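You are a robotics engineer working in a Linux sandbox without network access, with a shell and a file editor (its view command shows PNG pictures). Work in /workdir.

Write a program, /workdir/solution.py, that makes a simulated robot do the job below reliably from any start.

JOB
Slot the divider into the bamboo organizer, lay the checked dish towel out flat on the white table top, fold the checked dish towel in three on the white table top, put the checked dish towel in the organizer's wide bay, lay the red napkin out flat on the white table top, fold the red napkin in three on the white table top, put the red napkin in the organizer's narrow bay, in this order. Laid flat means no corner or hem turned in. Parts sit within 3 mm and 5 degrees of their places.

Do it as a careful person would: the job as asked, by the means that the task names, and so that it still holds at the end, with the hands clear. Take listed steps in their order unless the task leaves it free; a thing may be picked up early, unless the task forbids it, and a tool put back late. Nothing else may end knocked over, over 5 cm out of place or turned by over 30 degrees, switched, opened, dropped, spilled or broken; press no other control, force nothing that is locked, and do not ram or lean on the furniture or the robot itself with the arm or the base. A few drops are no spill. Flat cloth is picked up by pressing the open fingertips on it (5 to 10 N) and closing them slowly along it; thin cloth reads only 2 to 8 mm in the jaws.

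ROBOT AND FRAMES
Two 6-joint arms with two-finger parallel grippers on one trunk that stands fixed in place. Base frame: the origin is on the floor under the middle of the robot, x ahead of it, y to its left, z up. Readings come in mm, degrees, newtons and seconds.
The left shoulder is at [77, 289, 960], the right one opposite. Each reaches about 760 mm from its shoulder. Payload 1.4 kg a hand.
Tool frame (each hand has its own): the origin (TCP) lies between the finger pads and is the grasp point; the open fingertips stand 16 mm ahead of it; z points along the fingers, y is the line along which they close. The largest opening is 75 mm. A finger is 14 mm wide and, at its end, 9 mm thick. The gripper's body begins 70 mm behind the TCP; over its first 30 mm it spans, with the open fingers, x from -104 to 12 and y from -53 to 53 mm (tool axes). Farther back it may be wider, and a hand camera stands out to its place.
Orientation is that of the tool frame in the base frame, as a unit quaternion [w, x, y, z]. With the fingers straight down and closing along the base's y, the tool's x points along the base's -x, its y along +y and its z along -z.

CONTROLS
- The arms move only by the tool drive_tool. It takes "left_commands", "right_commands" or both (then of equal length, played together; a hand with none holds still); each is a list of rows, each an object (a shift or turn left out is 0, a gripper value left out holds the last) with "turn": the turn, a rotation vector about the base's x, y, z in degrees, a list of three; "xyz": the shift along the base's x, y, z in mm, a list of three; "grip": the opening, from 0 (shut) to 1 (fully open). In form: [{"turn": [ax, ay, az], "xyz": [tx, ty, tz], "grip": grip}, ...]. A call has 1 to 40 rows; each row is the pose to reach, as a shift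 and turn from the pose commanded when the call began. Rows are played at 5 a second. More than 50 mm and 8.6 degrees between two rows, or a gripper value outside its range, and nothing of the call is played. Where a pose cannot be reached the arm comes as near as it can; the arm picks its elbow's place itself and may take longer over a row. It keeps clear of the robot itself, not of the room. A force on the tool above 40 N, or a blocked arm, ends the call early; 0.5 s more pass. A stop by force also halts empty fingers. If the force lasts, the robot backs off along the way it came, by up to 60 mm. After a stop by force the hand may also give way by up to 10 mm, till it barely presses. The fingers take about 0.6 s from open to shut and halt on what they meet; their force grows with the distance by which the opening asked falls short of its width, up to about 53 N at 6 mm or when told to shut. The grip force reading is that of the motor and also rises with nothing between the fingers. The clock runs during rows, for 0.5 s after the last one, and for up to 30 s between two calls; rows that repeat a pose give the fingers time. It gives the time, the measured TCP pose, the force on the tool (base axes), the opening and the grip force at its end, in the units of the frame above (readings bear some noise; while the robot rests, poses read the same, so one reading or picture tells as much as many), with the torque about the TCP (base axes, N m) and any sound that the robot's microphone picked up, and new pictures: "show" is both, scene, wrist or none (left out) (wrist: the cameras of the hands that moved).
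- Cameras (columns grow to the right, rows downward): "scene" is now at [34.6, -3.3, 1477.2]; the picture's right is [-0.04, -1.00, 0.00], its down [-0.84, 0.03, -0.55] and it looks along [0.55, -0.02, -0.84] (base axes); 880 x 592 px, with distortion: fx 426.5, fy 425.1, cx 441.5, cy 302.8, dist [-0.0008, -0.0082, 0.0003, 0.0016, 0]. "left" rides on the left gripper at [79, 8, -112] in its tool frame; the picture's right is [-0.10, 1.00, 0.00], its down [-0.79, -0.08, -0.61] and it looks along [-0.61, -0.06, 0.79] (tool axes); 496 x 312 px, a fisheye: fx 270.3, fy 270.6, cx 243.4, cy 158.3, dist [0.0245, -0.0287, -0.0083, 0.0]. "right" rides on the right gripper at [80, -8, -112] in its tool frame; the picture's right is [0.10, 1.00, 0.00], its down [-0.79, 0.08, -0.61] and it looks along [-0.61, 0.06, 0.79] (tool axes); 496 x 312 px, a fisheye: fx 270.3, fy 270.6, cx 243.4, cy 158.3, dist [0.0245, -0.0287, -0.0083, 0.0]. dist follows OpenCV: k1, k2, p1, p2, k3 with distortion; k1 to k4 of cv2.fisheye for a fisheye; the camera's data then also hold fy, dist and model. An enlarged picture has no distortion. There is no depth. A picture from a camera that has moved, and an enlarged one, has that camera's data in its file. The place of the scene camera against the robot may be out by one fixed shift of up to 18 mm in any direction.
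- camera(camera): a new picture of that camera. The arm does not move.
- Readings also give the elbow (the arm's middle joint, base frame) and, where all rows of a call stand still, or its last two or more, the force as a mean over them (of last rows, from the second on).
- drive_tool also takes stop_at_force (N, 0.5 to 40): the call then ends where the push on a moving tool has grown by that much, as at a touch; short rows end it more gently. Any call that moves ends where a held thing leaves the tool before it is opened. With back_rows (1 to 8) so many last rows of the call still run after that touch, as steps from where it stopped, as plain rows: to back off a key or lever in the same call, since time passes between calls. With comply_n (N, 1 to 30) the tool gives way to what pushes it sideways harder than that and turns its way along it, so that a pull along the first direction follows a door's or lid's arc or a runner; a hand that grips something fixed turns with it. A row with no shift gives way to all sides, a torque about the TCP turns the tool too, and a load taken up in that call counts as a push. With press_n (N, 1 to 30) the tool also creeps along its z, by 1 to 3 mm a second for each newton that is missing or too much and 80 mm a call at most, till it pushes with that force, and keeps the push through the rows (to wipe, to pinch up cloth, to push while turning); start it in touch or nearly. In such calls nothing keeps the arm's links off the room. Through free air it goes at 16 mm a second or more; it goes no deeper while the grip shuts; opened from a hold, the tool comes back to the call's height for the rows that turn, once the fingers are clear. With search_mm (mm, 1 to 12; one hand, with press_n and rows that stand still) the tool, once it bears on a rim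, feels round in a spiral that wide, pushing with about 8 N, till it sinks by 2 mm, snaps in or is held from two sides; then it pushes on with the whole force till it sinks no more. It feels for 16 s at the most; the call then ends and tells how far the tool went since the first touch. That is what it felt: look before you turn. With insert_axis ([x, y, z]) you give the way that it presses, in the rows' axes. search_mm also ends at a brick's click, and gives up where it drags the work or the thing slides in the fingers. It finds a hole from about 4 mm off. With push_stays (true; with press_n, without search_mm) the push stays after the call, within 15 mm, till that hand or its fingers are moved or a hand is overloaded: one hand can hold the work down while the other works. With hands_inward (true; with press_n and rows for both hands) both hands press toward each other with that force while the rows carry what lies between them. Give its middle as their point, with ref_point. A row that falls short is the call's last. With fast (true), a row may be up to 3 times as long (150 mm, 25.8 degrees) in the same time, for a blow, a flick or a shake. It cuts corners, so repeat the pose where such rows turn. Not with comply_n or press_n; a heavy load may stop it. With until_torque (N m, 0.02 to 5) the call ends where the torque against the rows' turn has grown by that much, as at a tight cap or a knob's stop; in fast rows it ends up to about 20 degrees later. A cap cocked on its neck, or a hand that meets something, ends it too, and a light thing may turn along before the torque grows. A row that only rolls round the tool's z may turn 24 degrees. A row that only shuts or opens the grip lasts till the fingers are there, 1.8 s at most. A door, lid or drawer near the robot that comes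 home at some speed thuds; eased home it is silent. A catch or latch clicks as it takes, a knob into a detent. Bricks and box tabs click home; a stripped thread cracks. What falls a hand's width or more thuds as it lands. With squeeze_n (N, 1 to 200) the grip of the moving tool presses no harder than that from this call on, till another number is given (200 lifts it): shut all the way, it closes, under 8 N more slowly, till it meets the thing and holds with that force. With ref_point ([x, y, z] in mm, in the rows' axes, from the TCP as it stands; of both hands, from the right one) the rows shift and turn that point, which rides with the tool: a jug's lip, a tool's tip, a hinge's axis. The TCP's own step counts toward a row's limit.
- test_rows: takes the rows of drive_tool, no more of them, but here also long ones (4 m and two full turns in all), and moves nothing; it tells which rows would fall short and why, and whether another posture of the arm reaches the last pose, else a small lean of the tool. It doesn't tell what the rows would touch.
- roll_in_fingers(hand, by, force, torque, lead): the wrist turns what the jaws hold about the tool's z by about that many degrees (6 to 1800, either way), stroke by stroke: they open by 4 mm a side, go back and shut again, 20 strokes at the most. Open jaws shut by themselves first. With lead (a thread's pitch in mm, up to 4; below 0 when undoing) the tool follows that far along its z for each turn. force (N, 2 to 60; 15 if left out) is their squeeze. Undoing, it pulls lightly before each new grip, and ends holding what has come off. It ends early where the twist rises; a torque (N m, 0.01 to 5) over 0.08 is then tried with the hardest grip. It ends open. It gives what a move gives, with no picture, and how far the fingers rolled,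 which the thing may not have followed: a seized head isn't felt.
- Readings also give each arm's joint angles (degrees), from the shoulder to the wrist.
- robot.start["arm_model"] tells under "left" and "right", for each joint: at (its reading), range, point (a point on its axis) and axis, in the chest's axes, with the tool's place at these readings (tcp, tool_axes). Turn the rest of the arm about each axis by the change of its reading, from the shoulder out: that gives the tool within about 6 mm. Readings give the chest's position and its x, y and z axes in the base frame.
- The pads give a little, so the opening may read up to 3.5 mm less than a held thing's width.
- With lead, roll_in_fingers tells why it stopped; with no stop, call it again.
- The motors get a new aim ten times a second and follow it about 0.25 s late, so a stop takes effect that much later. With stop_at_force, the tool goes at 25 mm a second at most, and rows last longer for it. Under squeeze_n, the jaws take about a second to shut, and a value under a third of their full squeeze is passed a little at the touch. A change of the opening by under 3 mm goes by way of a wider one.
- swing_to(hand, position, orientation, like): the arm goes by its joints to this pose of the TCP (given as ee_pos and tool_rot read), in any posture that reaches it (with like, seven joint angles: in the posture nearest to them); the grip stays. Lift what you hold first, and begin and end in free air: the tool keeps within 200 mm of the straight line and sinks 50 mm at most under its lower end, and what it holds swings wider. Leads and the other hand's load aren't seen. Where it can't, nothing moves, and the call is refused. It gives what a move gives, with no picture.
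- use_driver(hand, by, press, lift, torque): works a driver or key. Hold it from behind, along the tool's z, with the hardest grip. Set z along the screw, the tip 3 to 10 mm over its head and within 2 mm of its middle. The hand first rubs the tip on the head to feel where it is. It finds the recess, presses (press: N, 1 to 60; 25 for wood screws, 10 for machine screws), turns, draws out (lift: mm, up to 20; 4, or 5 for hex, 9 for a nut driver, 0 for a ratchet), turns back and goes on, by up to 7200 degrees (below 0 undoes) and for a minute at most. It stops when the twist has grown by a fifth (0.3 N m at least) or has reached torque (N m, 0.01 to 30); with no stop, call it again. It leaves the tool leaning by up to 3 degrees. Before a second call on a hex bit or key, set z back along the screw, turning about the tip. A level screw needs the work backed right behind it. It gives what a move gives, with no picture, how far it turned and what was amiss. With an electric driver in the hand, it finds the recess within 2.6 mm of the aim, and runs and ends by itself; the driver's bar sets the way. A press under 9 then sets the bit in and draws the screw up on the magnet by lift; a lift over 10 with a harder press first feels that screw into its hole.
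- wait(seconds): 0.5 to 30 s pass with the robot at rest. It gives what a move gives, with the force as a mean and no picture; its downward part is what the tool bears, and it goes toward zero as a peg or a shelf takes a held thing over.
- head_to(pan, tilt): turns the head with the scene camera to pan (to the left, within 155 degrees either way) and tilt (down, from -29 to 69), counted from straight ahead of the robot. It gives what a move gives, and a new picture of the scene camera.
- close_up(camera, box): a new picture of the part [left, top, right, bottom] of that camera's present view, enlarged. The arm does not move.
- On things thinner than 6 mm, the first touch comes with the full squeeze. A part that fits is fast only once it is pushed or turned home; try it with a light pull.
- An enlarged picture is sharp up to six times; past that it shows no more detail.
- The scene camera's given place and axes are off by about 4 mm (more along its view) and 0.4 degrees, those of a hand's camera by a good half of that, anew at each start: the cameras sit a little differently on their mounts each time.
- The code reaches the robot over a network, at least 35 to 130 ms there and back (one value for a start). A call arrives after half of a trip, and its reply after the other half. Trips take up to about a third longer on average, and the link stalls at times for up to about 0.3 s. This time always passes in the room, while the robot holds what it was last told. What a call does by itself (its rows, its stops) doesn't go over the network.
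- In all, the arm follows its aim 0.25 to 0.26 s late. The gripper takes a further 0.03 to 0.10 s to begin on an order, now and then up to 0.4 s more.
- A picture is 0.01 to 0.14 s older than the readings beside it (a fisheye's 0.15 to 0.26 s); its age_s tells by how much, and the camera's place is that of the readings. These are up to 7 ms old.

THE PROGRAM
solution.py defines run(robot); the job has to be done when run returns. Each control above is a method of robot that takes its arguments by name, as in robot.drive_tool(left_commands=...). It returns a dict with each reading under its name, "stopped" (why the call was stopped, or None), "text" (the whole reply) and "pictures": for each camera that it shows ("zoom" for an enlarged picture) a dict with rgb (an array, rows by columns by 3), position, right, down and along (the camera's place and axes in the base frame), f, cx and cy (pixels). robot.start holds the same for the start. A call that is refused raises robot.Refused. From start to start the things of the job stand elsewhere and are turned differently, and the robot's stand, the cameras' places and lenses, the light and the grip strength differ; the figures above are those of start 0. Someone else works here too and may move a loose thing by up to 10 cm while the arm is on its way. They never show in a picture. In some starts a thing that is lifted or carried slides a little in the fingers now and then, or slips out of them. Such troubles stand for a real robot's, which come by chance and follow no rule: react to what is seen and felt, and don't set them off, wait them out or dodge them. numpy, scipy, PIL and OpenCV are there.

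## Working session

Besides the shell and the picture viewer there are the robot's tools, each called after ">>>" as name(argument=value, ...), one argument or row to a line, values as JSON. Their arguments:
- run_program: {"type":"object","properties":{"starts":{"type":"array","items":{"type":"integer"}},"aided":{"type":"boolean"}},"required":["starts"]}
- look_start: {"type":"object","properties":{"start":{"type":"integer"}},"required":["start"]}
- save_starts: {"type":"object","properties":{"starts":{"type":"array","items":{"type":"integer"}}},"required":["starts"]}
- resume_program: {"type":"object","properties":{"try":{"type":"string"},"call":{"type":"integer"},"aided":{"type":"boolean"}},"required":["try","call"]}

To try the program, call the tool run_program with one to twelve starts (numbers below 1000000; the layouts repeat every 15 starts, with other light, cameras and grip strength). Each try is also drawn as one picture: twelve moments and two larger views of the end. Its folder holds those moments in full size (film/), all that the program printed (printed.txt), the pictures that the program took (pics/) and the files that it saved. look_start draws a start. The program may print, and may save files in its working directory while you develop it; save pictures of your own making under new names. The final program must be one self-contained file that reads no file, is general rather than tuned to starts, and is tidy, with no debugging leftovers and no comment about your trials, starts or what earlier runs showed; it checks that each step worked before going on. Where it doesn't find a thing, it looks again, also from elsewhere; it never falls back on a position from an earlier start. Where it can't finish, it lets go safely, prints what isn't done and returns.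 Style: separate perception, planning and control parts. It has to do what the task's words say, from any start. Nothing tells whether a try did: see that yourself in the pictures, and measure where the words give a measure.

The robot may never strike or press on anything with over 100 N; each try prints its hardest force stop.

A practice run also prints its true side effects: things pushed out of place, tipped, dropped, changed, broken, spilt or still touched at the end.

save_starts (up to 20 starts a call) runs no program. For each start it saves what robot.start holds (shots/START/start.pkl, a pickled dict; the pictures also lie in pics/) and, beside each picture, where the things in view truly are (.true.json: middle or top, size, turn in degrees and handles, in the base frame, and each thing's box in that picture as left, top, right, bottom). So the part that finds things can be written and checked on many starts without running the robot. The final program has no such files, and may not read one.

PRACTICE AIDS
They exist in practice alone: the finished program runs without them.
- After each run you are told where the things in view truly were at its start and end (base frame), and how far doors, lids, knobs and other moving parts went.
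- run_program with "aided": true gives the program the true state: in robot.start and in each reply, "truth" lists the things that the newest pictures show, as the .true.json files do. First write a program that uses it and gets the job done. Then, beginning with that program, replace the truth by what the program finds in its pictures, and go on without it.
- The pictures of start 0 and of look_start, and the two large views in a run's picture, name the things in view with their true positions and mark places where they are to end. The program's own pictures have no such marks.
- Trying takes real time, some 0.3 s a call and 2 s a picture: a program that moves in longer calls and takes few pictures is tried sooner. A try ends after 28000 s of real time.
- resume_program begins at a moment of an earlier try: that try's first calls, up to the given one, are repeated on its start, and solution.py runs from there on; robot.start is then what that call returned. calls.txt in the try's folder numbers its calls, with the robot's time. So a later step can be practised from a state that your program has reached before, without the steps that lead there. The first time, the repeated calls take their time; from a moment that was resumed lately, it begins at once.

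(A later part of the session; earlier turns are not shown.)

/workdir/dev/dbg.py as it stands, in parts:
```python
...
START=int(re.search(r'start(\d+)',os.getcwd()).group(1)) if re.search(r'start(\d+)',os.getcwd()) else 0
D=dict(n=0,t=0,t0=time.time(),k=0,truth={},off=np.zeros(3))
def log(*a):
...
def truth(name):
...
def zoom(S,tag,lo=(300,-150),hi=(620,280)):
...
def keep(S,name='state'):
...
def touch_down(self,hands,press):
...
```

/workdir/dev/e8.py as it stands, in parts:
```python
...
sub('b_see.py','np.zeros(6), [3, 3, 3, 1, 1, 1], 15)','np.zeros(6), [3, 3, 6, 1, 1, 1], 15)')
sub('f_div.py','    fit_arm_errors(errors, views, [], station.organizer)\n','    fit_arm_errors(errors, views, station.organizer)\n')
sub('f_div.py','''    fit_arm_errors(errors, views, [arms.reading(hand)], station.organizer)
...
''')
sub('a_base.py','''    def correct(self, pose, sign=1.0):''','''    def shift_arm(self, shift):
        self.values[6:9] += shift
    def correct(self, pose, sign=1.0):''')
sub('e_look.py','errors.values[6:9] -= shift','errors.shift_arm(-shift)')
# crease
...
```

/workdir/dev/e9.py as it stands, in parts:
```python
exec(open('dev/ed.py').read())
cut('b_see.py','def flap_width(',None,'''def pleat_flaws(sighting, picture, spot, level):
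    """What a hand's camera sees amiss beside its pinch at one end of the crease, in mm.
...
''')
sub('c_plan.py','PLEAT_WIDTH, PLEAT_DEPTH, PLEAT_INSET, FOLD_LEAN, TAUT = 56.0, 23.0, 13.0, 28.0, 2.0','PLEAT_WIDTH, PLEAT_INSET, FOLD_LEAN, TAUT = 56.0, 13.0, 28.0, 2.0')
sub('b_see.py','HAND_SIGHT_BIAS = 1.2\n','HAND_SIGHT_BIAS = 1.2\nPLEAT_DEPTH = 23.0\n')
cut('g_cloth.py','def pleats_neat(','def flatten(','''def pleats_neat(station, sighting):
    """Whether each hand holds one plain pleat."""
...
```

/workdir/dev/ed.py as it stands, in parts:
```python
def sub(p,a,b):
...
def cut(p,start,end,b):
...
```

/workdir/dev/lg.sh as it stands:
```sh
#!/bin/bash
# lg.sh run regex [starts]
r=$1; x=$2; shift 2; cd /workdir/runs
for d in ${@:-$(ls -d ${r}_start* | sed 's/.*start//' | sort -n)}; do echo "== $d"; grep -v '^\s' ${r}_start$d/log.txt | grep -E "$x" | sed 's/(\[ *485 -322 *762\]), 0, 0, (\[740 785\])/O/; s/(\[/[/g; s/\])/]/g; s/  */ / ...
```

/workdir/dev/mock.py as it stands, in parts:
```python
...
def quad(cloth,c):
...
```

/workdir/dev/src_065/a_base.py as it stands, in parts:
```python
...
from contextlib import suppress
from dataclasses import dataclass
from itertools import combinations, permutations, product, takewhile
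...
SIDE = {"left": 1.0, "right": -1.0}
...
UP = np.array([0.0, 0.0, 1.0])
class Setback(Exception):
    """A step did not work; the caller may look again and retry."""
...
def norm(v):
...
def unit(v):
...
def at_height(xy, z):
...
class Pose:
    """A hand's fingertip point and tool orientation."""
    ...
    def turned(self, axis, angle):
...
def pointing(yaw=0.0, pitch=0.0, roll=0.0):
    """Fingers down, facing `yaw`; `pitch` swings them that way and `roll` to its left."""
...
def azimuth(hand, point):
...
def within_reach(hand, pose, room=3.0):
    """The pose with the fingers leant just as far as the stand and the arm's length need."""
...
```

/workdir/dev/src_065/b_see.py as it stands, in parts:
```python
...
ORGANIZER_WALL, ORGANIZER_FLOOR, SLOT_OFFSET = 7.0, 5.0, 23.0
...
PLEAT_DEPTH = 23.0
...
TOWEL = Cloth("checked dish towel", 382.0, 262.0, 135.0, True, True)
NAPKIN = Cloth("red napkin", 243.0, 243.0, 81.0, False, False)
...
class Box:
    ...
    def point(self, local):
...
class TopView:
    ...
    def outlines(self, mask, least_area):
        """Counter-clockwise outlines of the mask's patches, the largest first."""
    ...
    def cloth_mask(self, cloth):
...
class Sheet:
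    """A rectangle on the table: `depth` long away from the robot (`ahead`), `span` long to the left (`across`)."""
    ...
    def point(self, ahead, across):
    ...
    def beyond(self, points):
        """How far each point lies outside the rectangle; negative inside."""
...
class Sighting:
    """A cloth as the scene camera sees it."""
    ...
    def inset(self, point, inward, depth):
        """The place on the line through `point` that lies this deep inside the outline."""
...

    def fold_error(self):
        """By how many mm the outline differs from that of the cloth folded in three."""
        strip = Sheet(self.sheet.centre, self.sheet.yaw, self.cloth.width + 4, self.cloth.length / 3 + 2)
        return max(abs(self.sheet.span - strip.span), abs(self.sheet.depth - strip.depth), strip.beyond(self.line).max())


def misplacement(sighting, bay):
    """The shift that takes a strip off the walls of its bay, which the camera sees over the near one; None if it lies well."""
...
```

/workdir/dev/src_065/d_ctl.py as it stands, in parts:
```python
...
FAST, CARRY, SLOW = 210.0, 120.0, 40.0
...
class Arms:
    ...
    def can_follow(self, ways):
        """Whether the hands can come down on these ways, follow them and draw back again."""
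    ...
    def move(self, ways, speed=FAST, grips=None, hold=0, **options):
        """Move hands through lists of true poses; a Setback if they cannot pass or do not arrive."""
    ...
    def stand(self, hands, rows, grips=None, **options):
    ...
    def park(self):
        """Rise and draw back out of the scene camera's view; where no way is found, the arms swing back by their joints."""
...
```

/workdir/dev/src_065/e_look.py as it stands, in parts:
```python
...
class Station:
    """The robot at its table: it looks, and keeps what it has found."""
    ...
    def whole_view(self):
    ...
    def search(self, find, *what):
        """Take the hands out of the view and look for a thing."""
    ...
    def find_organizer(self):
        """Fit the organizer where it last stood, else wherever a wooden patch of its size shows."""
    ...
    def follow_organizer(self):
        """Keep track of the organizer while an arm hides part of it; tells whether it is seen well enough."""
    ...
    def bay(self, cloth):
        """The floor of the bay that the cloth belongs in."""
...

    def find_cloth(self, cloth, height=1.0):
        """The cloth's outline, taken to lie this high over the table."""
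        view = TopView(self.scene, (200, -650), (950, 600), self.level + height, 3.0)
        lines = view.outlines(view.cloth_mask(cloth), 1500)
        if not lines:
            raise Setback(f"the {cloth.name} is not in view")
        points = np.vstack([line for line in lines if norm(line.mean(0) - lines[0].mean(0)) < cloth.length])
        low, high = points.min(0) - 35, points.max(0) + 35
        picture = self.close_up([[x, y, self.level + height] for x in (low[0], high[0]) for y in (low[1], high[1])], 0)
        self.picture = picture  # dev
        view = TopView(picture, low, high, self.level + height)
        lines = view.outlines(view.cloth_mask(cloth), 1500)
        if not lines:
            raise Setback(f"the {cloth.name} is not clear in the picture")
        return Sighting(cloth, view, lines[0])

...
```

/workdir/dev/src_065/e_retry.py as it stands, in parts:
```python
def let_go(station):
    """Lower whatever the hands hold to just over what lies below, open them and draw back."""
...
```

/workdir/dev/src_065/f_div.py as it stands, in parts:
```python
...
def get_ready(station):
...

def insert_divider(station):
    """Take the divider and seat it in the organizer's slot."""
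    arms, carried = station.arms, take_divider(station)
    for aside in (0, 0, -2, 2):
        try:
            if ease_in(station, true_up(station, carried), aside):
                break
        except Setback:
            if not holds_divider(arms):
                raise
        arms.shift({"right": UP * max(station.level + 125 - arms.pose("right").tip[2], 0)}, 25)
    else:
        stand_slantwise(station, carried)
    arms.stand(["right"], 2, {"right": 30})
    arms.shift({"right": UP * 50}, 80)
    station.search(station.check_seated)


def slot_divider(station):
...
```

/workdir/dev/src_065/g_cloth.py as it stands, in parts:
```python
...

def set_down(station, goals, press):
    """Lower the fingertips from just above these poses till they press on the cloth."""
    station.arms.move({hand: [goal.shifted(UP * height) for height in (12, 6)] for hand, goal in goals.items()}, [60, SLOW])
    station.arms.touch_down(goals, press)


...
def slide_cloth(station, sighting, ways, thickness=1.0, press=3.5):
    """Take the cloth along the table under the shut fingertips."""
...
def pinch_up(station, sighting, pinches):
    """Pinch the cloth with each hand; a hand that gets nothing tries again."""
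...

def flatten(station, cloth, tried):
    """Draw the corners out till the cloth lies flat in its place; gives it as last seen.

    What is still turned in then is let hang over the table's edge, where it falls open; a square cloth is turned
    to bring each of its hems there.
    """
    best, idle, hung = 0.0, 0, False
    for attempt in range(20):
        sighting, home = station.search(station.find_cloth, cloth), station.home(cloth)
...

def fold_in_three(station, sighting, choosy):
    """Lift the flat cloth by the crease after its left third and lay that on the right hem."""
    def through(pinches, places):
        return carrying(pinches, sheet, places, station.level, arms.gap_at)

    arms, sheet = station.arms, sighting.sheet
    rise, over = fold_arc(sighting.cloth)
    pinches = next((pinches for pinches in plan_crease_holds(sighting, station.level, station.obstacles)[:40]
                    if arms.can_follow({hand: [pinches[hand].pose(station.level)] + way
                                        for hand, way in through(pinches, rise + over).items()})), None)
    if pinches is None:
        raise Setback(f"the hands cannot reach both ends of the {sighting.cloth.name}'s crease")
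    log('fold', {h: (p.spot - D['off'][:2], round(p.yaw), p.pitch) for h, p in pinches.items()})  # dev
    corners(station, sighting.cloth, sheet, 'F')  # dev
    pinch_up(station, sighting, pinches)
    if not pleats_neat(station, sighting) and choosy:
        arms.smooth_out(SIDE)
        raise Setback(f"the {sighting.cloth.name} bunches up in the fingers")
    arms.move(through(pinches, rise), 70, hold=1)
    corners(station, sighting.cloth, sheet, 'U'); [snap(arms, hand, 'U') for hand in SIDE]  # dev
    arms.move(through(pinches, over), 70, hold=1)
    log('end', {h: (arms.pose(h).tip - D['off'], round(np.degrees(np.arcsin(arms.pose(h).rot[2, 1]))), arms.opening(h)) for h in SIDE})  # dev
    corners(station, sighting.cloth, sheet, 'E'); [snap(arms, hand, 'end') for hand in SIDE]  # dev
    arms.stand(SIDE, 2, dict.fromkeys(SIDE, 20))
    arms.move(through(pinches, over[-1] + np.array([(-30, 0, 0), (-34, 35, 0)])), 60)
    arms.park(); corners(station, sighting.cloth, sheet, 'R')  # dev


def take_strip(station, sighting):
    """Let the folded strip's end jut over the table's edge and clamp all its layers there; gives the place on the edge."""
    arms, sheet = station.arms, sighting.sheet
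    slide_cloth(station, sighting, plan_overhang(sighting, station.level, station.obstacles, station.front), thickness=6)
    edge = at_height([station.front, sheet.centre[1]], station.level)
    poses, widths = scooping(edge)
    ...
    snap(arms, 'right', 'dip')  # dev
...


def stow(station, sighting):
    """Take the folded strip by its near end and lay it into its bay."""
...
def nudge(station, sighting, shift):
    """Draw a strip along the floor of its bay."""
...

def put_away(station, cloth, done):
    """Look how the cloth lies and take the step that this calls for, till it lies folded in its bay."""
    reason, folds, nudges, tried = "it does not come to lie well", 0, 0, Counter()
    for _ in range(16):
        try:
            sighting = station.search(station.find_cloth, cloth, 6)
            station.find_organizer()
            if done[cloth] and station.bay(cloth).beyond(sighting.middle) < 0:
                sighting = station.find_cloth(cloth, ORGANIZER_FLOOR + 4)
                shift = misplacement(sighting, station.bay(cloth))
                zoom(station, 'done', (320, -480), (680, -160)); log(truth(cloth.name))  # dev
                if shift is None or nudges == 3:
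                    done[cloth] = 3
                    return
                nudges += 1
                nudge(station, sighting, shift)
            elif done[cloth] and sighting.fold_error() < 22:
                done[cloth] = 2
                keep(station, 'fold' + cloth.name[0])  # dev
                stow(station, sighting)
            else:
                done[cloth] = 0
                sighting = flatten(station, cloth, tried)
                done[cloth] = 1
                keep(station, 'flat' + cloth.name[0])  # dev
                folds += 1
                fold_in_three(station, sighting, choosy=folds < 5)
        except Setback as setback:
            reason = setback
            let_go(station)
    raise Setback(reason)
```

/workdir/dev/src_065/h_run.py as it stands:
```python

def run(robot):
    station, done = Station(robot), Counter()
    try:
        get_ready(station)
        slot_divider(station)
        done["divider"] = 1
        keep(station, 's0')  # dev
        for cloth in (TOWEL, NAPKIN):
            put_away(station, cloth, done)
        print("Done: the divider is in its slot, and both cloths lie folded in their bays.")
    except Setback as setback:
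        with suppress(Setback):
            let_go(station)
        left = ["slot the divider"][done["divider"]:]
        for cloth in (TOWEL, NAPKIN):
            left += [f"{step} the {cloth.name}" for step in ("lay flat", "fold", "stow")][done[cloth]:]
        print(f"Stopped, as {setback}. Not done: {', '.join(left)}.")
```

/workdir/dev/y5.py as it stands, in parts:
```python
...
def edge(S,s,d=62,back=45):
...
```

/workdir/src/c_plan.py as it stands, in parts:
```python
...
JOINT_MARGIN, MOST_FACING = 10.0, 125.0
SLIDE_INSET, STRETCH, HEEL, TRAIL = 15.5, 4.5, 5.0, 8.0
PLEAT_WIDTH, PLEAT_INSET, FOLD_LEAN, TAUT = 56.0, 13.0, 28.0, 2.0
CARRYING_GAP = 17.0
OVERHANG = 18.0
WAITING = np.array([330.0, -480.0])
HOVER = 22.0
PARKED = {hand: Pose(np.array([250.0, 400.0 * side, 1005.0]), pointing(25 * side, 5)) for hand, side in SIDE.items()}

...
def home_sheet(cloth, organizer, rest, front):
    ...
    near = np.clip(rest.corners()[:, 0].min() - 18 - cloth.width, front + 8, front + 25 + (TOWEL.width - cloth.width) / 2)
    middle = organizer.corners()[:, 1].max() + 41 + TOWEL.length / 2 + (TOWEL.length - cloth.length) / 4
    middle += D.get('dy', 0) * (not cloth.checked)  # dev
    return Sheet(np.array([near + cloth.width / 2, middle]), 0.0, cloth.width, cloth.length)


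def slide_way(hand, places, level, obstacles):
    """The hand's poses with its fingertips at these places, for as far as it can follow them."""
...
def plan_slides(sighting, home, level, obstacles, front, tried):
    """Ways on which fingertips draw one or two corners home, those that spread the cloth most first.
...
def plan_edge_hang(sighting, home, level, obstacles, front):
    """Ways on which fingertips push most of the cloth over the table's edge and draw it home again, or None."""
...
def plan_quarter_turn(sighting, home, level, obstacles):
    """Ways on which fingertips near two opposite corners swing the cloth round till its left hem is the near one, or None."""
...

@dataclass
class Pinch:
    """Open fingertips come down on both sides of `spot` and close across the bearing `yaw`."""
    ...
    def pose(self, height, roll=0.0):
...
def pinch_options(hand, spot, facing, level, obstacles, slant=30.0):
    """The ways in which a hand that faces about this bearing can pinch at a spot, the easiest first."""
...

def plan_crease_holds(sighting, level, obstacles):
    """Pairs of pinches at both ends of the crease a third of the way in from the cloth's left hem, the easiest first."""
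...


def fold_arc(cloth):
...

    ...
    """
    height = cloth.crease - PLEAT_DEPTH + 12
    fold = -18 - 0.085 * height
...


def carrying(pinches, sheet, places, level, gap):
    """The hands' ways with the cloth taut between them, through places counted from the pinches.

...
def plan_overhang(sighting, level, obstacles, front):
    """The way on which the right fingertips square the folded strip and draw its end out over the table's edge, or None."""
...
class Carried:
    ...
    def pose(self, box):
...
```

```bash
cd /workdir; W=105 dev/lg.sh 059 'look|SETB|edge|keep|flaws' 3030 | sed 's/| true//; s/look //; s/cover //' | awk 'NR>5' | cut -c1-100 | awk '{printf "%s\n",$0}' | head -120 | sed 's/ t=[0-9]*//' | paste - - | head -62
```

```text
[119] che 0.98 c [438.9 61.5] [261.3 377.1] yaw 0.27 slack 15.4 fold 247.75 	[119] edge hang True
[134] che 1.02 c [433. 62.6] [266.7 382.2] yaw -0.99 slack 5.39 fold 252.85 	[155] SETBACK drive_tool was refused: row 1 steps farther than a row can; nothing moved
[158] SETBACK drive_tool was refused: row 1 steps farther than a row can; nothing moved	[163] SETBACK drive_tool was refused: row 1 steps farther than a row can; nothing moved
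[166] che 1.02 c [433. 59.7] [266.9 383.3] yaw -0.26 slack 4.97 fold 253.96 	[166] keep flatc
[186] che 0.34 c [439.3 -13.2] [271.6 126.1] yaw -4.31 slack inf fold 10.27 	[187] keep foldc
[204] che 0.22 c [440.2 -14.4] [181.6 114.2] yaw -5.9 slack inf fold 84.38 	[224] che 0.34 c [ 515.4 -267.4] [274.3 122.9] yaw 8.29 slack inf fold 12.0 
[226] che 0.33 c [ 513.4 -266.4] [273.1 122.3] yaw 8.33 slack inf fold 11.8 	[236] che 0.34 c [ 504.8 -265. ] [276.1 124. ] yaw 9.86 slack inf fold 12.73 
[238] che 0.33 c [ 503. -264.] [274.9 123.3] yaw 9.96 slack inf fold 11.96 	[242] red 0.28 c [477.4 345.8] [111. 128.5] yaw 26.76 slack inf fold 136.04 
[245] red 0.28 c [480.5 348.4] [111.4 129.6] yaw 26.62 slack inf fold 135.58 	[255] red 0.64 c [421.7 31.5] [162.9 233.7] yaw -32.05 slack 85.62 fold 150.67 
[266] red 0.81 c [462.4 99.1] [197.5 242.3] yaw -4.69 slack 47.39 fold 159.32 	[266] edge hang True
[281] red 1.0 c [441.7 98. ] [243.6 242.3] yaw -1.55 slack 2.44 fold 159.29 	[281] keep flatr
[302] red 0.31 c [433. 77.5] [219.7 76.8] yaw -9.22 slack inf fold 27.33 	[305] red 0.32 c [441.5 77.5] [207.8 77.3] yaw -9.95 slack inf fold 39.22 
[321] red 0.34 c [439.9 184.7] [244.7 80.9] yaw -1.87 slack 165.39 fold 4.95 	[336] red 0.32 c [448.4 147.8] [240.3 77.9] yaw 18.97 slack inf fold 9.96 
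[352] red 0.32 c [447.5 14.7] [217.9 76.8] yaw -9.82 slack inf fold 29.12 	[366] red 0.33 c [453.2 78.3] [244. 80.4] yaw -23.66 slack 164.34 fold 6.83 
[381] red 0.32 c [429.6 25.3] [226.5 77.3] yaw 1.33 slack inf fold 20.52 	[396] red 0.34 c [440.7 177.9] [245.5 80.8] yaw 1.49 slack inf fold 8.01 
[406] red 0.32 c [411.6 37.9] [217.9 81.7] yaw 23.26 slack inf fold 29.1 	[421] red 0.34 c [436.7 176.6] [246.8 81.9] yaw 1.2 slack inf fold 5.54 
[436] red 0.31 c [445.9 141.9] [230.9 76.2] yaw 18.02 slack 166.8 fold 16.15 	[451] red 0.31 c [427.9 38.2] [173.6 75.4] yaw 11.08 slack inf fold 73.42 
[466] red 0.33 c [433.9 174.4] [199.2 77.4] yaw 4.21 slack inf fold 47.83 	[482] red 0.32 c [429.2 39.6] [170. 76.1] yaw 10.23 slack inf fold 77.0 
[497] red 0.33 c [427.7 173.1] [186.9 78.2] yaw 6.19 slack inf fold 60.07 	[512] red 0.32 c [427.9 40.9] [160.3 77.3] yaw 8.73 slack inf fold 86.72 
[528] red 0.33 c [425.1 172.5] [180.6 78.8] yaw 6.27 slack inf fold 66.44 	[538] red 0.32 c [398.8 43.2] [165.7 76.4] yaw 14.04 slack inf fold 81.35 
[550] SETBACK the arms find no way past each other	[556] red 0.34 c [437.5 62.9] [193.5 76.6] yaw -24.98 slack inf fold 53.45 
[570] red 0.38 c [429.5 79.1] [225.6 95.1] yaw 22.53 slack 154.33 fold 27.76 	[585] red 0.4 c [443.5 168.7] [230.4 97.3] yaw -1.38 slack 149.48 fold 21.07 
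[598] SETBACK the red napkin does not lie flat	[601] red 0.39 c [431.9 55. ] [229.3 92.8] yaw 10.18 slack 150.19 fold 23.25 
[604] red 0.39 c [435.6 55.6] [241.4 93.5] yaw 13.88 slack 149.49 fold 18.27 	[619] red 0.4 c [439.5 167.7] [219.8 97.8] yaw -7.29 slack 147.45 fold 27.2 
[634] red 0.39 c [449. 25.] [193.1 94.9] yaw -9.33 slack inf fold 53.91 	[649] red 0.41 c [450. 162.4] [214.1 99.6] yaw -7.06 slack inf fold 32.89 
[664] red 0.4 c [450.5 24.9] [180.8 95.9] yaw -6.73 slack inf fold 66.22 	[678] red 0.4 c [444.9 169.1] [195.2 97.2] yaw -18.13 slack inf fold 51.8 
[692] red 0.39 c [425.7 47.2] [203.2 94.5] yaw 2.47 slack inf fold 43.83 	[707] red 0.4 c [439.8 167. ] [199.5 98.1] yaw -14.15 slack inf fold 47.45 
[722] red 0.39 c [438. 21.7] [192.1 95.5] yaw -8.57 slack inf fold 54.86 	[736] red 0.41 c [436.8 167.3] [220.4 100. ] yaw -14.26 slack 149.34 fold 28.33 
[752] red 0.4 c [442.3 25.4] [206.2 95.6] yaw -9.4 slack inf fold 40.84 	[767] red 0.41 c [436.2 165. ] [225. 99.3] yaw -8.14 slack 148.04 fold 21.96 
[782] red 0.4 c [445.2 24.8] [215. 96.] yaw -9.08 slack inf fold 35.96 	[797] red 0.41 c [435.1 164.7] [234.6 98.4] yaw -8.87 slack 147.52 fold 23.88 
[812] red 0.38 c [455.1 126.3] [165.5 92.8] yaw 14.22 slack inf fold 81.48 	[827] red 0.39 c [479.4 61.6] [205.7 95.6] yaw -35.31 slack inf fold 41.25 
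[837] red 0.39 c [440.5 -1.7] [240.1 93.9] yaw -9.61 slack inf fold 16.26 	[853] red 0.41 c [446.3 163.6] [182.6 98.5] yaw -12.96 slack inf fold 64.39 
[869] red 0.39 c [456.9 25.9] [192.5 94.1] yaw -7.01 slack inf fold 54.48 	[884] red 0.4 c [450.2 159.1] [183.1 96.7] yaw -12.63 slack inf fold 63.91 
[897] SETBACK the red napkin does not lie flat	[900] red 0.38 c [447. 24.6] [211.3 93.7] yaw -8.24 slack inf fold 35.67 
[903] red 0.39 c [451.5 24.7] [214.4 94.2] yaw -7.71 slack inf fold 32.8 	[918] red 0.4 c [451.8 160.9] [189. 97.8] yaw -11.69 slack inf fold 57.99 
[933] red 0.38 c [457.2 127.4] [165.4 93.3] yaw 13.92 slack inf fold 81.64 	[943] red 0.38 c [412. 61.6] [168.2 91.8] yaw 21.77 slack inf fold 78.82 
[954] SETBACK stopped in row 10 (right hand): the force on the tool passed its limit at 40 N 	[958] red 0.37 c [459.5 65.6] [149.9 90.7] yaw -15.03 slack inf fold 97.07 
[961] red 0.38 c [465.8 65.8] [161. 90.9] yaw -13.29 slack inf fold 86.03 	[976] red 0.42 c [464.4 112.4] [225.6 102.3] yaw 28.41 slack 149.41 fold 35.27 
[990] red 0.39 c [452.9 38.4] [156.7 96.8] yaw 13.42 slack inf fold 90.32 	[1005] red 0.43 c [455.5 158.6] [174.3 108.1] yaw -10.77 slack inf fold 72.67 
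[1020] red 0.4 c [441. 47.2] [157.1 99.8] yaw 13.12 slack inf fold 89.86 	[1035] red 0.44 c [457.9 155. ] [178.2 108. ] yaw -14.07 slack inf fold 68.78 
[1050] red 0.42 c [458.8 27.9] [183.4 104.2] yaw 0.54 slack inf fold 63.63 	[1065] red 0.46 c [458.4 155.4] [185.7 108.7] yaw -14.04 slack inf fold 61.32 
[1080] red 0.42 c [470.2 128.3] [167.1 100.8] yaw 7.72 slack inf fold 79.9 	[1096] red 0.39 c [437.7 42. ] [239.9 94.6] yaw 15.12 slack 148.4 fold 20.55 
[1111] red 0.44 c [452.9 158.6] [172.9 108.5] yaw -16.49 slack inf fold 74.13 	[1126] red 0.39 c [443.4 23.8] [226.8 98.2] yaw 2.49 slack 144.81 fold 20.24 
[1141] red 0.44 c [454.3 159.8] [186.6 105.1] yaw -15.45 slack inf fold 60.44 	[1155] red 0.41 c [425.2 41.5] [229.2 102.2] yaw 16.51 slack 170.67 fold 23.0 
[1170] red 0.45 c [457.5 156.2] [183.6 108.9] yaw -17.64 slack inf fold 63.36 	[1184] red 0.42 c [439.8 22.2] [231.5 105.3] yaw 6.12 slack inf fold 25.74 
[1200] red 0.46 c [455.3 155.1] [183.4 114.8] yaw -16.8 slack inf fold 63.58 	[1210] red 0.43 c [434.5 40.9] [216. 112.] yaw 12.84 slack inf fold 33.52 
[1226] red 0.45 c [455.6 156.2] [184.6 110.5] yaw -15.81 slack inf fold 62.37 	[1241] red 0.46 c [450.2 127. ] [202.2 114. ] yaw 4.08 slack inf fold 44.8 
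[1253] SETBACK the red napkin does not lie flat	[1256] red 0.61 c [455.4 141.7] [209.4 156.2] yaw 4.42 slack inf fold 78.42 
[1259] red 0.61 c [458.8 142.8] [209.6 157.1] yaw 4.46 slack inf fold 79.53 	[1275] red 0.58 c [430.5 42.2] [240.1 141.8] yaw 5.75 slack 111.19 fold 58.82 
[1291] red 0.87 c [440.1 105.3] [235. 218.1] yaw -3.29 slack inf fold 135.15 	[1306] red 0.97 c [438.7 91.3] [239. 239.1] yaw 2.11 slack 4.66 fold 156.09 
[1306] keep flatr	[1326] red 0.33 c [433. 70.5] [245.2 79.6] yaw 3.2 slack inf fold 6.25 
[1327] keep foldr	[1346] red 0.22 c [431. 61.6] [151.2 83.7] yaw -1.94 slack inf fold 95.75 
[1366] red 0.31 c [ 488.5 -412.1] [246.2 73.4] yaw 1.78 slack 175.09 fold 10.67 	[1368] red 0.3 c [ 486.7 -410.8] [245.3 72.6] yaw 1.78 slack 176.31 fold 10.41 
```

```bash
cd /workdir; sed -n '/^\[134 /,/^\[166 /p' runs/059_start3030/log.txt | cut -c1-200; grep -l "steps farther" runs/06*/log.txt; grep -h SETBACK runs/06[2-6]*/log.txt | sed 's/.*SETBACK //' | cut -c1-70 | sort | uniq -c | sort -rn | head -20
```

```text
[134 t=177] look che cover 1.02 c [433.   62.6] [266.7 382.2] yaw -0.99 slack 5.39 fold 252.85 | true
[134 t=177] slide {'left': (([ 320.3, -117.9]), ([ 316.7, -125.3])), 'right': (([ 554.5, -113. ]), ([ 558.9, -119.4]))}
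[135 t=182]    ! right hand out of reach, approached as far as the arm can: row 15 (row 15: the arm would meet the other arm; short by 10.0 mm and 1.0 degrees)
[136 t=182]    ! right hand out of reach, approached as far as the arm can: row 1 (row 1: the arm would meet the other arm; short by 22.0 mm and 2.0 degrees)
[137 t=184]    ! right hand out of reach, approached as far as the arm can: row 1 (row 1: the arm would meet the other arm; short by 9.0 mm and 1.0 degrees)
[138 t=184]    ! right hand out of reach, approached as far as the arm can: row 1 (row 1: the arm would meet the other arm; short by 22.0 mm and 3.0 degrees)
[139 t=185]    ! right hand out of reach, approached as far as the arm can: row 1 (row 1: the arm would meet the other arm; short by 11.0 mm and 1.0 degrees)
[140 t=186]    ! right hand out of reach, approached as far as the arm can: row 1 (row 1: the arm would meet the other arm; short by 9.0 mm and 1.0 degrees)
[144 t=190] match left [0. 2.] 0.96 z -4.63 off [ 0.5 -0.8]
[145 t=190] match right [-5.  2.] 0.94 z -4.17 off [ 5.9 -1.4]
[152 t=199]    ! left hand out of reach, approached as far as the arm can: row 2 (row 2: the arm would meet the other arm; short by 7.0 mm and 0.0 degrees)
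[153 t=200]    ! left hand out of reach, approached as far as the arm can: row 1 (row 1: the arm would meet the other arm; short by 15.0 mm and 0.0 degrees)
[154 t=202]    ! left hand out of reach, approached as far as the arm can: row 3 (row 3: the arm would meet the other arm; short by 15.0 mm and 1.0 degrees)
[155 t=202]    ! left hand out of reach, approached as far as the arm can: row 1 (row 1: the arm would meet the other arm; short by 33.0 mm and 2.0 degrees)
[155 t=202] SETBACK drive_tool was refused: row 1 steps farther than a row can; nothing moved
[155 t=202] swing back left
[156 t=203]    ! left hand out of reach, approached as far as the arm can: row 1 (row 1: the arm would meet the other arm; short by 12.0 mm and 0.0 degrees)
[157 t=204]    ! left hand out of reach, approached as far as the arm can: row 1 (row 1: the arm would meet the other arm; short by 27.0 mm and 0.0 degrees)
[158 t=205]    ! left hand out of reach, approached as far as the arm can: row 1 (row 1: the arm would meet the other arm; short by 42.0 mm and 0.0 degrees)
[158 t=205] SETBACK drive_tool was refused: row 1 steps farther than a row can; nothing moved
[159 t=207] swing back right
[160 t=208]    ! right hand out of reach, approached as far as the arm can: row 3 (row 3: the arm can't take that pose from this posture; short by 8.0 mm and 0.0 degrees)
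[161 t=209]    ! right hand out of reach, approached as far as the arm can: row 1 (row 1: the arm can't take that pose from this posture; short by 20.0 mm and 0.0 degrees)
[162 t=210]    ! right hand out of reach, approached as far as the arm can: row 1 (row 1: the arm can't take that pose from this posture; short by 33.0 mm and 0.0 degrees)
[163 t=210]    ! right hand out of reach, approached as far as the arm can: row 1 (row 1: the arm can't take that pose from this posture; short by 46.0 mm and 0.0 degrees)
[163 t=210] SETBACK drive_tool was refused: row 1 steps farther than a row can; nothing moved
[166 t=212] look che cover 1.02 c [433.   59.7] [266.9 383.3] yaw -0.26 slack 4.97 fold 253.96 | true
runs/063_start4064/log.txt
runs/064_start4020/log.txt
runs/064_start4081/log.txt
runs/064_start4086/log.txt
runs/064_start4089/log.txt
runs/064_start4095/log.txt
runs/064_start4104/log.txt
     24 the checked dish towel is not in view
     21 the checked dish towel does not lie flat
     15 drive_tool was refused: row 1 steps farther than a row can; nothing mo
     12 the divider is not in view
      7 the checked dish towel bunches up in the fingers
      6 the right hand's camera does not see enough of the organizer
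      6 bunches
      5 the checked dish towel is not where it was seen
      3 the red napkin bunches up in the fingers
      3 the fingers do not get hold of the folded checked dish towel
      3 drive_tool was refused: 1.0026666666666666 is not a number from 0 to 1
      2 the fingers do not get hold of the checked dish towel
      2 the fingers cannot reach the red napkin in its bay
      2 the divider is not seen in the hand
      2 drive_tool was refused: 1.0013333333333332 is not a number from 0 to 1
      1 the held thing slipped out
      1 the divider is not in the hand
      1 stopped in row 5 (right hand): the force on the tool passed its limit 
      1 stopped in row 4 (left hand): the force on the tool passed its limit a
      1 stopped in row 3 (left hand): the arm was blocked (arm near the other 
```

```bash
cd /workdir; cp -r src dev/src_067; cat > /tmp/e.py <<'E'
exec(open('dev/ed.py').read())
# planning
sub('c_plan.py','''    middle = organizer.corners()[:, 1].max() + 41 + TOWEL.length / 2 + (TOWEL.length - cloth.length) / 4
    middle += D.get('dy', 0) * (not cloth.checked)  # dev
''','''    middle = max(organizer.corners()[:, 1].max() + 41 + cloth.length / 2, HANDY_MIDDLE[cloth])
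    middle += D.get('dy', 0) * cloth.checked  # dev
''')
sub('c_plan.py','''OVERHANG = 18.0
''','''OVERHANG = 18.0
# The y of a flat cloth's middle at which both arms have the most room for the fold.
HANDY_MIDDLE = {TOWEL: 59.0, NAPKIN: 119.0}
''')
cut('c_plan.py','''    height = cloth.crease - PLEAT_DEPTH + 12''','''def carrying(''','''    flap = cloth.crease - PLEAT_DEPTH
    top, fold, reach = 0.89 * flap + 10, -12 - 0.11 * flap, flap + 7
    rise = [(0.0, 30.0, 6.0), (10.0, flap + 12, 14.0)]
    over = [(fold, top, 18.0), (fold - 0.49 * reach, 0.89 * top, 22.0),
            (fold - 0.84 * reach, 0.52 * top, 26.0), (fold - reach, 13.0, FOLD_LEAN)]
    return rise, over


''')
sub('c_plan.py','''@dataclass
class Pinch:''','''def plan_clearing(sighting, place, level, obstacles):
    """The way on which the left fingertips push a cloth out of this place to the left, or None."""
    tip = sighting.line[np.argmin(sighting.line @ place.across)]
    start = sighting.inset(tip, unit(sighting.middle - tip), SLIDE_INSET)
    shift = place.span / 2 + 65 - (start - place.centre) @ place.across
    way = slide_way("left", np.linspace(start, start + shift * place.across, 6), level, obstacles)
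    return {"left": way} if len(way) > 2 else None


@dataclass
class Pinch:''')
sub('c_plan.py','''def plan_crease_holds(''','''def plan_shakes(sighting, home, level, obstacles):
    """Pinches near the cloth's tips, each with the way on which the hand lifts it till it hangs open and trails it down again."""
    for hand, ahead in product(SIDE, (1, -1)):
        side = SIDE[hand]
        tip = sighting.line[np.argmax(sighting.line @ [ahead, side])]
        spot = sighting.inset(tip, unit([-ahead, -side]), 20)
        for pinch in pinch_options(hand, spot, azimuth(hand, spot), level, obstacles)[:1]:
            way = [Pose(at_height(place, level + height), pointing(azimuth(hand, place), 10)) for place, height in (
                (home.point(0, -20), 0.7 * home.depth), (home.point(-20, -20), home.depth + 50),
                (home.point(0.3 * home.depth, side * 0.3 * home.span), 30))]
            yield {hand: pinch}, {hand: [pinch.pose(level + 12)] + [within_reach(hand, pose, JOINT_MARGIN) for pose in way]}


def plan_crease_holds(''')
# perception
sub('b_see.py','''    def fold_error(self):
''','''    def humped_strip(self):
        """Whether the outline is as wide as that of the cloth folded in three, only shorter."""
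        return abs(self.sheet.span - self.cloth.length / 3) < 20 and self.sheet.depth > 0.7 * self.cloth.width

    def fold_error(self):
''')
sub('e_look.py','''    def find_cloth(self, cloth, height=1.0):
''','''    def shows_in(self, cloth, place):
        """Whether the last picture shows some of the cloth in this place or at its border."""
        view = self.whole_view()
        return any(place.beyond(line).min() < 12 for line in view.outlines(view.cloth_mask(cloth), 1500))

    def find_cloth(self, cloth, height=1.0):
''')
# job
cut('g_cloth.py','def flatten(','def fold_in_three(','''def make_room(station, place):
    """Push the napkin out of this place."""
    napkin = station.find_cloth(NAPKIN)
    log('make room')  # dev
    slide_cloth(station, napkin, plan_clearing(napkin, place, station.level, station.obstacles))


def shake_out(station, sighting, home):
    """Lift the cloth by a tip, so that layers which slide as one fall apart, and lay it down again."""
    arms = station.arms
    shakes = plan_shakes(sighting, home, station.level, station.obstacles)
    pinches, ways = next((shake for shake in shakes if arms.can_follow(shake[1])), (None, None))
    if pinches is None:
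        raise Setback(f"the {sighting.cloth.name} is out of reach")
    log('shake', {h: (p.spot - D['off'][:2], round(p.yaw), p.pitch) for h, p in pinches.items()})  # dev
    pinch_up(station, sighting, pinches)
    arms.move({hand: way[1:-1] for hand, way in ways.items()}, CARRY, hold=4)
    zoom(station, 'shake', (150, -300), (900, 500))  # dev
    arms.move({hand: way[-1:] for hand, way in ways.items()}, CARRY)
    arms.stand(ways, 3, dict.fromkeys(ways, 30))


def flatten(station, cloth, tries):
    """Draw the corners out till the cloth lies flat in its place; gives it as last seen.

    What is still turned in then is let hang over the table's edge, where it falls open; a square cloth is turned
    to bring each of its hems there.
    """
    best, idle, hung = 0.0, 0, False
    for attempt in range(MOST_SLIDES - tries.slides):
        sighting, home = station.search(station.find_cloth, cloth), station.home(cloth)
        slack, sheet, scene = sighting.slack(), sighting.sheet, (station.level, station.obstacles)
        placed = norm(sheet.corners() - home.corners()).max() < 20 and sheet.corners()[:, 0].min() > station.front - 3
        if slack < 5.5 + min(attempt / 4, 5) and placed:
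            return sighting
        tries.slides += 1
        if cloth == TOWEL and tries.clearings < 3 and station.shows_in(NAPKIN, home):
            tries.clearings += 1
            make_room(station, home)
            continue
        idle, best = 0 if sighting.cover > best + 0.015 else idle + 1, max(best, sighting.cover)
        if attempt and not idle:
            tries.corners.clear()
        if idle > 9 or (idle > 3 and best < 0.7) or (not attempt and tries.folds and sighting.cover < 0.4):
            best, hung = 0.0, False
            shake_out(station, sighting, home)
            continue
        squared = slack < 70 and abs(sighting.turned()) < 10
        ways = None
        if slack > 5.5 and (squared or (idle > 1 and sighting.cover > 0.7)):
            narrow = cloth.length - sheet.span > 18 and cloth.width - sheet.depth < 10
            if cloth.length == cloth.width and (narrow or hung and slack > 15):
                ways, hung = plan_quarter_turn(sighting, home, *scene), False
                log('edge turn', ways is not None)  # dev
            elif not hung or idle > 3:
                ways, hung, best = plan_edge_hang(sighting, home, *scene, station.front), True, 0.0
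                log('edge hang', ways is not None)  # dev
        if not station.arms.can_follow(ways):
            choice = plan_slides(sighting, home, *scene, station.front, tries.corners)
            corners, ways = next((slides for slides in choice if station.arms.can_follow(slides[1])), (None, None))
            tries.corners[corners] += 1
        slide_cloth(station, sighting, ways)
    raise Setback(f"the {cloth.name} does not lie flat")


''')
sub('g_cloth.py','''def set_down(''','''MOST_SLIDES = 36


@dataclass
class Tries:
    """How often each step has been taken on a cloth; `corners` counts the corners drawn out in vain."""
    slides: int = 0
    clearings: int = 0
    folds: int = 0
    nudges: int = 0
    corners: Counter = field(default_factory=Counter)


def set_down(''')
sub('a_base.py','from dataclasses import dataclass','from dataclasses import dataclass, field')
sub('g_cloth.py','''def take_strip(station, sighting):
    """Let the folded strip's end jut over the table's edge and clamp all its layers there; gives the place on the edge."""
    arms, sheet = station.arms, sighting.sheet
    slide_cloth(station, sighting, plan_overhang(sighting, station.level, station.obstacles, station.front), thickness=6)
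''','''def draw_to_edge(station, sighting):
    """Draw the folded strip's end out over the table's edge, which also pulls the strip straight."""
    slide_cloth(station, sighting, plan_overhang(sighting, station.level, station.obstacles, station.front), thickness=6)


def take_strip(station, sighting):
    """Clamp all layers of the folded strip at the table's edge; gives the place on the edge."""
    arms, sheet = station.arms, sighting.sheet
    draw_to_edge(station, sighting)
''')
cut('g_cloth.py','def put_away(',None,'''def put_away(station, cloth, done):
    """Look how the cloth lies and take the step that this calls for, till it lies in its bay.

    `done` counts the steps (lay flat, fold, stow) that are seen to have worked.
    """
    reason, tries, pulled = f"the {cloth.name} does not come to lie well", Tries(), False
    for _ in range(16):
        try:
            sighting = station.search(station.find_cloth, cloth, 6)
            station.find_organizer()
            if done[cloth] and station.bay(cloth).beyond(sighting.middle) < 0:
                sighting = station.find_cloth(cloth, ORGANIZER_FLOOR + 4)
                shift = misplacement(sighting, station.bay(cloth))
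                zoom(station, 'done', (320, -480), (680, -160)); log(truth(cloth.name))  # dev
                if shift is None or tries.nudges == 3:
                    done[cloth] += shift is None and sighting.fold_error() < 40
                    return
                tries.nudges += 1
                nudge(station, sighting, shift)
            elif done[cloth] and sighting.fold_error() < 14 + 8 * tries.folds:
                done[cloth] = 2
                keep(station, 'fold' + cloth.name[0])  # dev
                stow(station, sighting)
            elif done[cloth] and sighting.humped_strip() and not pulled:
                pulled = True
                log('pull straight')  # dev
                draw_to_edge(station, sighting)
            else:
                done[cloth] = 0
                sighting = flatten(station, cloth, tries)
                done[cloth], pulled = 1, False
                keep(station, 'flat' + cloth.name[0])  # dev
                tries.folds += 1
                fold_in_three(station, sighting, choosy=tries.folds < 5)
        except Setback as setback:
            reason = setback
            let_go(station)
    raise Setback(reason)
''')
cut('h_run.py','def run(',None,'''def run(robot):
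    station, done = Station(robot), Counter()
    try:
        get_ready(station)
        slot_divider(station)
        done["divider"] = 1
        keep(station, 's0')  # dev
        for cloth in (TOWEL, NAPKIN):
            put_away(station, cloth, done)
    except Setback as setback:
        print(f"Stopped, as {setback}.")
        with suppress(Setback):
            let_go(station)
    left = ["slot the divider"][done["divider"]:]
    for cloth in (TOWEL, NAPKIN):
        left += [step.format(cloth.name) for step in CLOTH_STEPS][done[cloth]:]
    print(f"Not done: {', '.join(left)}." if left else "Done: the divider is in its slot, and both cloths lie folded in their bays.")
''')
sub('g_cloth.py','''MOST_SLIDES = 36
''','''CLOTH_STEPS = ("lay the {} flat", "fold the {} in three", "lay the {} neatly in its bay")
MOST_SLIDES = 36
''')
E
python3 /tmp/e.py; python3 - <<'E'
for crease in (135,81):
    flap=crease-23; top, fold, reach = 0.89 * flap + 10, -12 - 0.11 * flap, flap + 7
    print([(round(a),round(b)) for a,b in [(fold, top), (fold - 0.49 * reach, 0.89 * top),(fold - 0.84 * reach, 0.52 * top), (fold - reach, 13.0)]])
E
```

```text
[(-24, 110), (-83, 98), (-124, 57), (-143, 13)]
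[(-18, 62), (-50, 55), (-73, 32), (-83, 13)]
```

```bash
cd /workdir; cat > /tmp/e.py <<'E'
exec(open('dev/ed.py').read())
sub('f_div.py','''        arms.shift({"right": UP * max(station.level + 125 - arms.pose("right").tip[2], 0)}, 25)
''','''        draw_out(station)
''')
sub('f_div.py','''def insert_divider(''','''def draw_out(station):
    """Lift the divider clear of the rim; where the organizer may have come up with it, press both down and lift again."""
    arms = station.arms
    for press in (0, 18):
        if press:
            log('press down again')  # dev
            arms.touch_down(["right"], press)
        arms.shift({"right": UP * max(station.level + 125 - arms.pose("right").tip[2], 0)}, 25)
        if station.follow_organizer():
            return


def insert_divider(''')
E
python3 /tmp/e.py
cat > dev/y22.py <<'E'
_run=run
_fe=Sighting.fold_error
_hs=Sighting.humped_strip
_f3=fold_in_three
def fold_in_three(S,s,choosy):
    _f3(S,s,choosy); D[s.cloth]=D.get(s.cloth,0)+1
def forced(s): return D.get(s.cloth,0)==1 and s.cloth.checked==(START%2==0)
Sighting.fold_error=lambda s: _fe(s)+1000*forced(s)
Sighting.humped_strip=lambda s: _hs(s) and not forced(s)
_put=put_away
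def put_away(S,cloth,done):
    _put(S,cloth,done); corners(S,cloth,S.bay(cloth),'B')
MOST_SLIDES=24
@guarded
def run(robot):
    D['dy']=90*(START%4==1)
    _run(robot)
E
dev/mk.sh dbg.py y22.py; sed -n 1,30p dev/m4.py
```

```text
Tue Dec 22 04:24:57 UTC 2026
exec(open('dev/mock.py').read())
rng=np.random.default_rng(int(sys.argv[1])); N=Counter()
for k in range(int(sys.argv[2])):
    R,S=station(rng); cloth=(TOWEL,NAPKIN)[k%2]; home=S.home(cloth); mess=rng.choice([10,25,50])
    sh=Sheet(home.centre+rng.normal(0,mess,2)+[0,rng.choice([0,0,150])*(k%2)],rng.normal(0,mess/2),cloth.width*(1-mess/200),cloth.length*(1-mess/200)); c=sh.corners()+rng.normal(0,mess/2,(4,2)); c[:,0]=c[:,0].clip(295,580); c[:,1]=c[:,1].clip(-160,560); s=quad(cloth,c); t=time.time()
    kind=['slide','slide','hang','turn'][k//2%4]
    if kind=='turn' and cloth is TOWEL: continue
    sc=(740,S.obstacles)
    w=next((w for c,w in plan_slides(s,home,*sc,295,Counter()) if S.arms.can_follow(w)),None) if kind=='slide' else plan_edge_hang(s,home,*sc,295) if kind=='hang' else plan_quarter_turn(s,home,*sc)
    if w is None: N[kind+' none']+=1; continue
    r='ok'; st='slide'
    try: slide_cloth(S,s,w); st='park'; S.arms.park()
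    except Setback as e: r=st+': '+str(e)
    N[kind+' '+r+' bad'*bool(R.bad)]+=1
    if r!='ok' or R.bad or R.clear<0: print(k,cloth.name[:3],kind,{h:(w[h][0].tip[:2],w[h][-1].tip[:2]) for h in w},r,'gap %.0f clear %.0f'%(R.gap,R.clear),len(R.bad),R.bad[:1])
print(N)
```

```bash
cd /workdir; cat dev/mock.py | head -50; cat > dev/m9.py <<'E'
exec(open('dev/mock.py').read())
rng=np.random.default_rng(int(sys.argv[1])); N=Counter()
zoom=lambda *a:None
for k in range(int(sys.argv[2])):
    R,S=station(rng); cloth=(TOWEL,NAPKIN)[k%2]; home=S.home(cloth)
    sh=Sheet(home.centre+rng.normal(0,15,2)+[0,-50],rng.normal(0,8),cloth.width,cloth.length/3); s=quad(cloth,sh.corners())
    r='ok'
    try: shake_out(S,s,home); S.arms.park()
    except Setback as e: r=str(e)
    N[r+' bad'*bool(R.bad)]+=1
    if r!='ok' or R.bad or R.clear<0: print(k,cloth.name[:3],r,'gap %.0f clear %.0f'%(R.gap,R.clear),len(R.bad),R.bad[:1])
print(N)
E
(python3 dev/m9.py 1 16 & python3 dev/m1.py 1 16; wait) 2>&1 | tail -30
```

```text
import os,sys,pickle,time,glob,json
from PIL import Image
src=''.join(open(f'/workdir/src/{n}').read() for n in sorted(os.listdir('/workdir/src')) if n.endswith('.py'))
exec('\n'.join(l for l in src.split('\n') if not l.endswith('# dev')))
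np.set_printoptions(precision=1,suppress=True,linewidth=220)
class Mock:
    class Refused(Exception): pass
    def __init__(s):
        s.P={h:PARKED[h] for h in SIDE}; s.open={h:75. for h in SIDE}; s.start=s.reply(); s.bad=[]; s.gap=99; s.rows=0; s.low=None; s.clear=99; s.obs=[]
    def reply(s):
        d=dict(stopped=None,text='',time=0)
        for h,p in s.P.items():
            x,y,z,w=Rotation.from_matrix(p.rot).as_quat(); d.update({h+'_ee_pos':p.tcp,h+'_tool_rot':[w,x,y,z],h+'_wrist_force':[0,0,9],h+'_opening':s.open[h]})
        return d
    def wait(s,seconds): return s.reply()
    def drive_tool(s,left_commands=None,right_commands=None,**o):
        C={h:c for h,c in (('left',left_commands),('right',right_commands)) if c}; O=dict(s.P)
        for i in range(len(next(iter(C.values())))):
            s.rows+=1
            for h,c in C.items():
                rot=Rotation.from_rotvec(c[i]['turn'],degrees=True).as_matrix()@O[h].rot; p=Pose(O[h].tcp+c[i]['xyz']+16*rot[:,2],rot)
                if norm(p.tcp-s.P[h].tcp)>50 or norm(turn_between(p.rot,s.P[h].rot))>8.6: s.bad.append((h,'step'))
                if joint_room(h,p)<-0.5:
                    f=posture(h,p); s.bad.append((h,p.tip,None if f is None else f[0]))
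                s.P[h]=p
                if 'grip' in c[i]: s.open[h]=max(c[i]['grip']*75,1)
                q=s.true(h); s.clear=min(s.clear,clearance(q,s.open[h],s.obs))
            s.gap=min(s.gap,arm_gap({h:s.true(h) for h in SIDE}))
        if 'press_n' in o:
            for h in C: s.P[h]=s.P[h].shifted(UP*(740-s.true(h).tip[2]))
        return s.reply()
    def true(s,h): return s.S.arms.errors[h].correct(s.P[h])
ERR=[pickle.load(open(f,'rb')) for f in sorted(glob.glob('/workdir/runs/04[67]*/s0.pkl'))]
def station(rng,rest=None,shift=3):
    R=Mock(); S=Station(R); R.S=S; S.front=295.; S.slot=-1; S.organizer=Box.standing([485-rng.uniform(0,8),-322],740,0,ORGANIZER_SIZE)
    x,y,yaw=rest or (rng.uniform(608,720),rng.uniform(-60,60),rng.uniform(65,115)); S.rest=Box.standing([x,y],740,yaw,REST_SIZE); R.obs=S.obstacles
    sh=rng.normal(0,shift,3)
    for h in SIDE:
        d=ERR[rng.integers(len(ERR))]; S.arms.errors[h].values=d['err'][h]['values'].copy(); S.arms.errors[h].values[6:9]+=sh-d['off']
    return R,S
def quad(cloth,c):
    line=np.vstack([np.linspace(c[i],c[(i+1)%len(c)],100) for i in range(len(c))]); return Sighting(cloth,None,line)
def match_views(*a): return np.zeros(2),0.9
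Arms.hand_picture=lambda s,h:None
Counter({'ok': 16})
0 che [610.  18.] [440.   56.3] {'left': (560, 0, 20), 'right': (324, 0, 20)} ok gap 24 clear 12 0 [] 1.7s
1 che [633.  25.] [437.6  56.6] {'left': (557, 0, 20), 'right': (321, 0, 20)} ok gap 22 clear 16 0 [] 1.7s
2 che [653.1 -35.6] [437.4  49.6] {'left': (558, 0, 20), 'right': (322, 0, 20)} ok gap 18 clear 42 0 [] 1.7s
3 red [610.  18.] [445.4 129.2] {'left': (556, 0, 26), 'right': (339, 0, 32)} ok gap 23 clear 18 0 [] 1.6s
4 red [633.  25.] [441.7 115.6] {'left': (553, 0, 20), 'right': (336, 0, 26)} ok gap 21 clear 22 0 [] 1.6s
5 red [665.1   1.3] [446.9 122.7] {'left': (558, 0, 26), 'right': (341, 0, 32)} ok gap 21 clear 59 0 [] 2.1s
6 che [610.  18.] [436.2  59.3] {'left': (556, 0, 20), 'right': (320, 0, 20)} ok gap 16 clear 16 0 [] 1.8s
7 che [633.  25.] [442.2  50.8] {'left': (562, 0, 20), 'right': (326, 0, 20)} ok gap 27 clear 12 0 [] 1.6s
8 che [708.2  -9.3] [450.4  56.8] {'left': (570, 1, 26), 'right': (334, 1, 26)} ok gap 23 clear 47 0 [] 1.7s
9 red [610.  18.] [444.1 119. ] {'left': (555, 0, 26), 'right': (338, 0, 32)} ok gap 26 clear 20 0 [] 2.1s
10 red [633.  25.] [453.2 107.7] {'left': (564, 0, 26), 'right': (347, 0, 32)} ok gap 24 clear 15 0 [] 1.3s
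11 red [689.2  18.5] [452.9 114.6] {'left': (565, -2, 26), 'right': (349, -2, 32)} ok gap 21 clear 91 0 [] 1.5s
12 che [610.  18.] [442.   59.2] {'left': (563, 0, 20), 'right': (327, 0, 20)} ok gap 22 clear 11 0 [] 1.6s
13 che [633.  25.] [430.8  46.7] {'left': (550, 0, 14), 'right': (314, 15, 20)} ok gap 23 clear 19 0 [] 1.7s
14 che [620.3 -35.6] [434.5  60.4] {'left': (555, 0, 20), 'right': (319, 0, 20)} ok gap 21 clear 25 0 [] 1.6s
15 red [610.  18.] [441.8 126.3] {'left': (553, 0, 20), 'right': (336, 0, 26)} ok gap 19 clear 21 0 [] 1.6s
```

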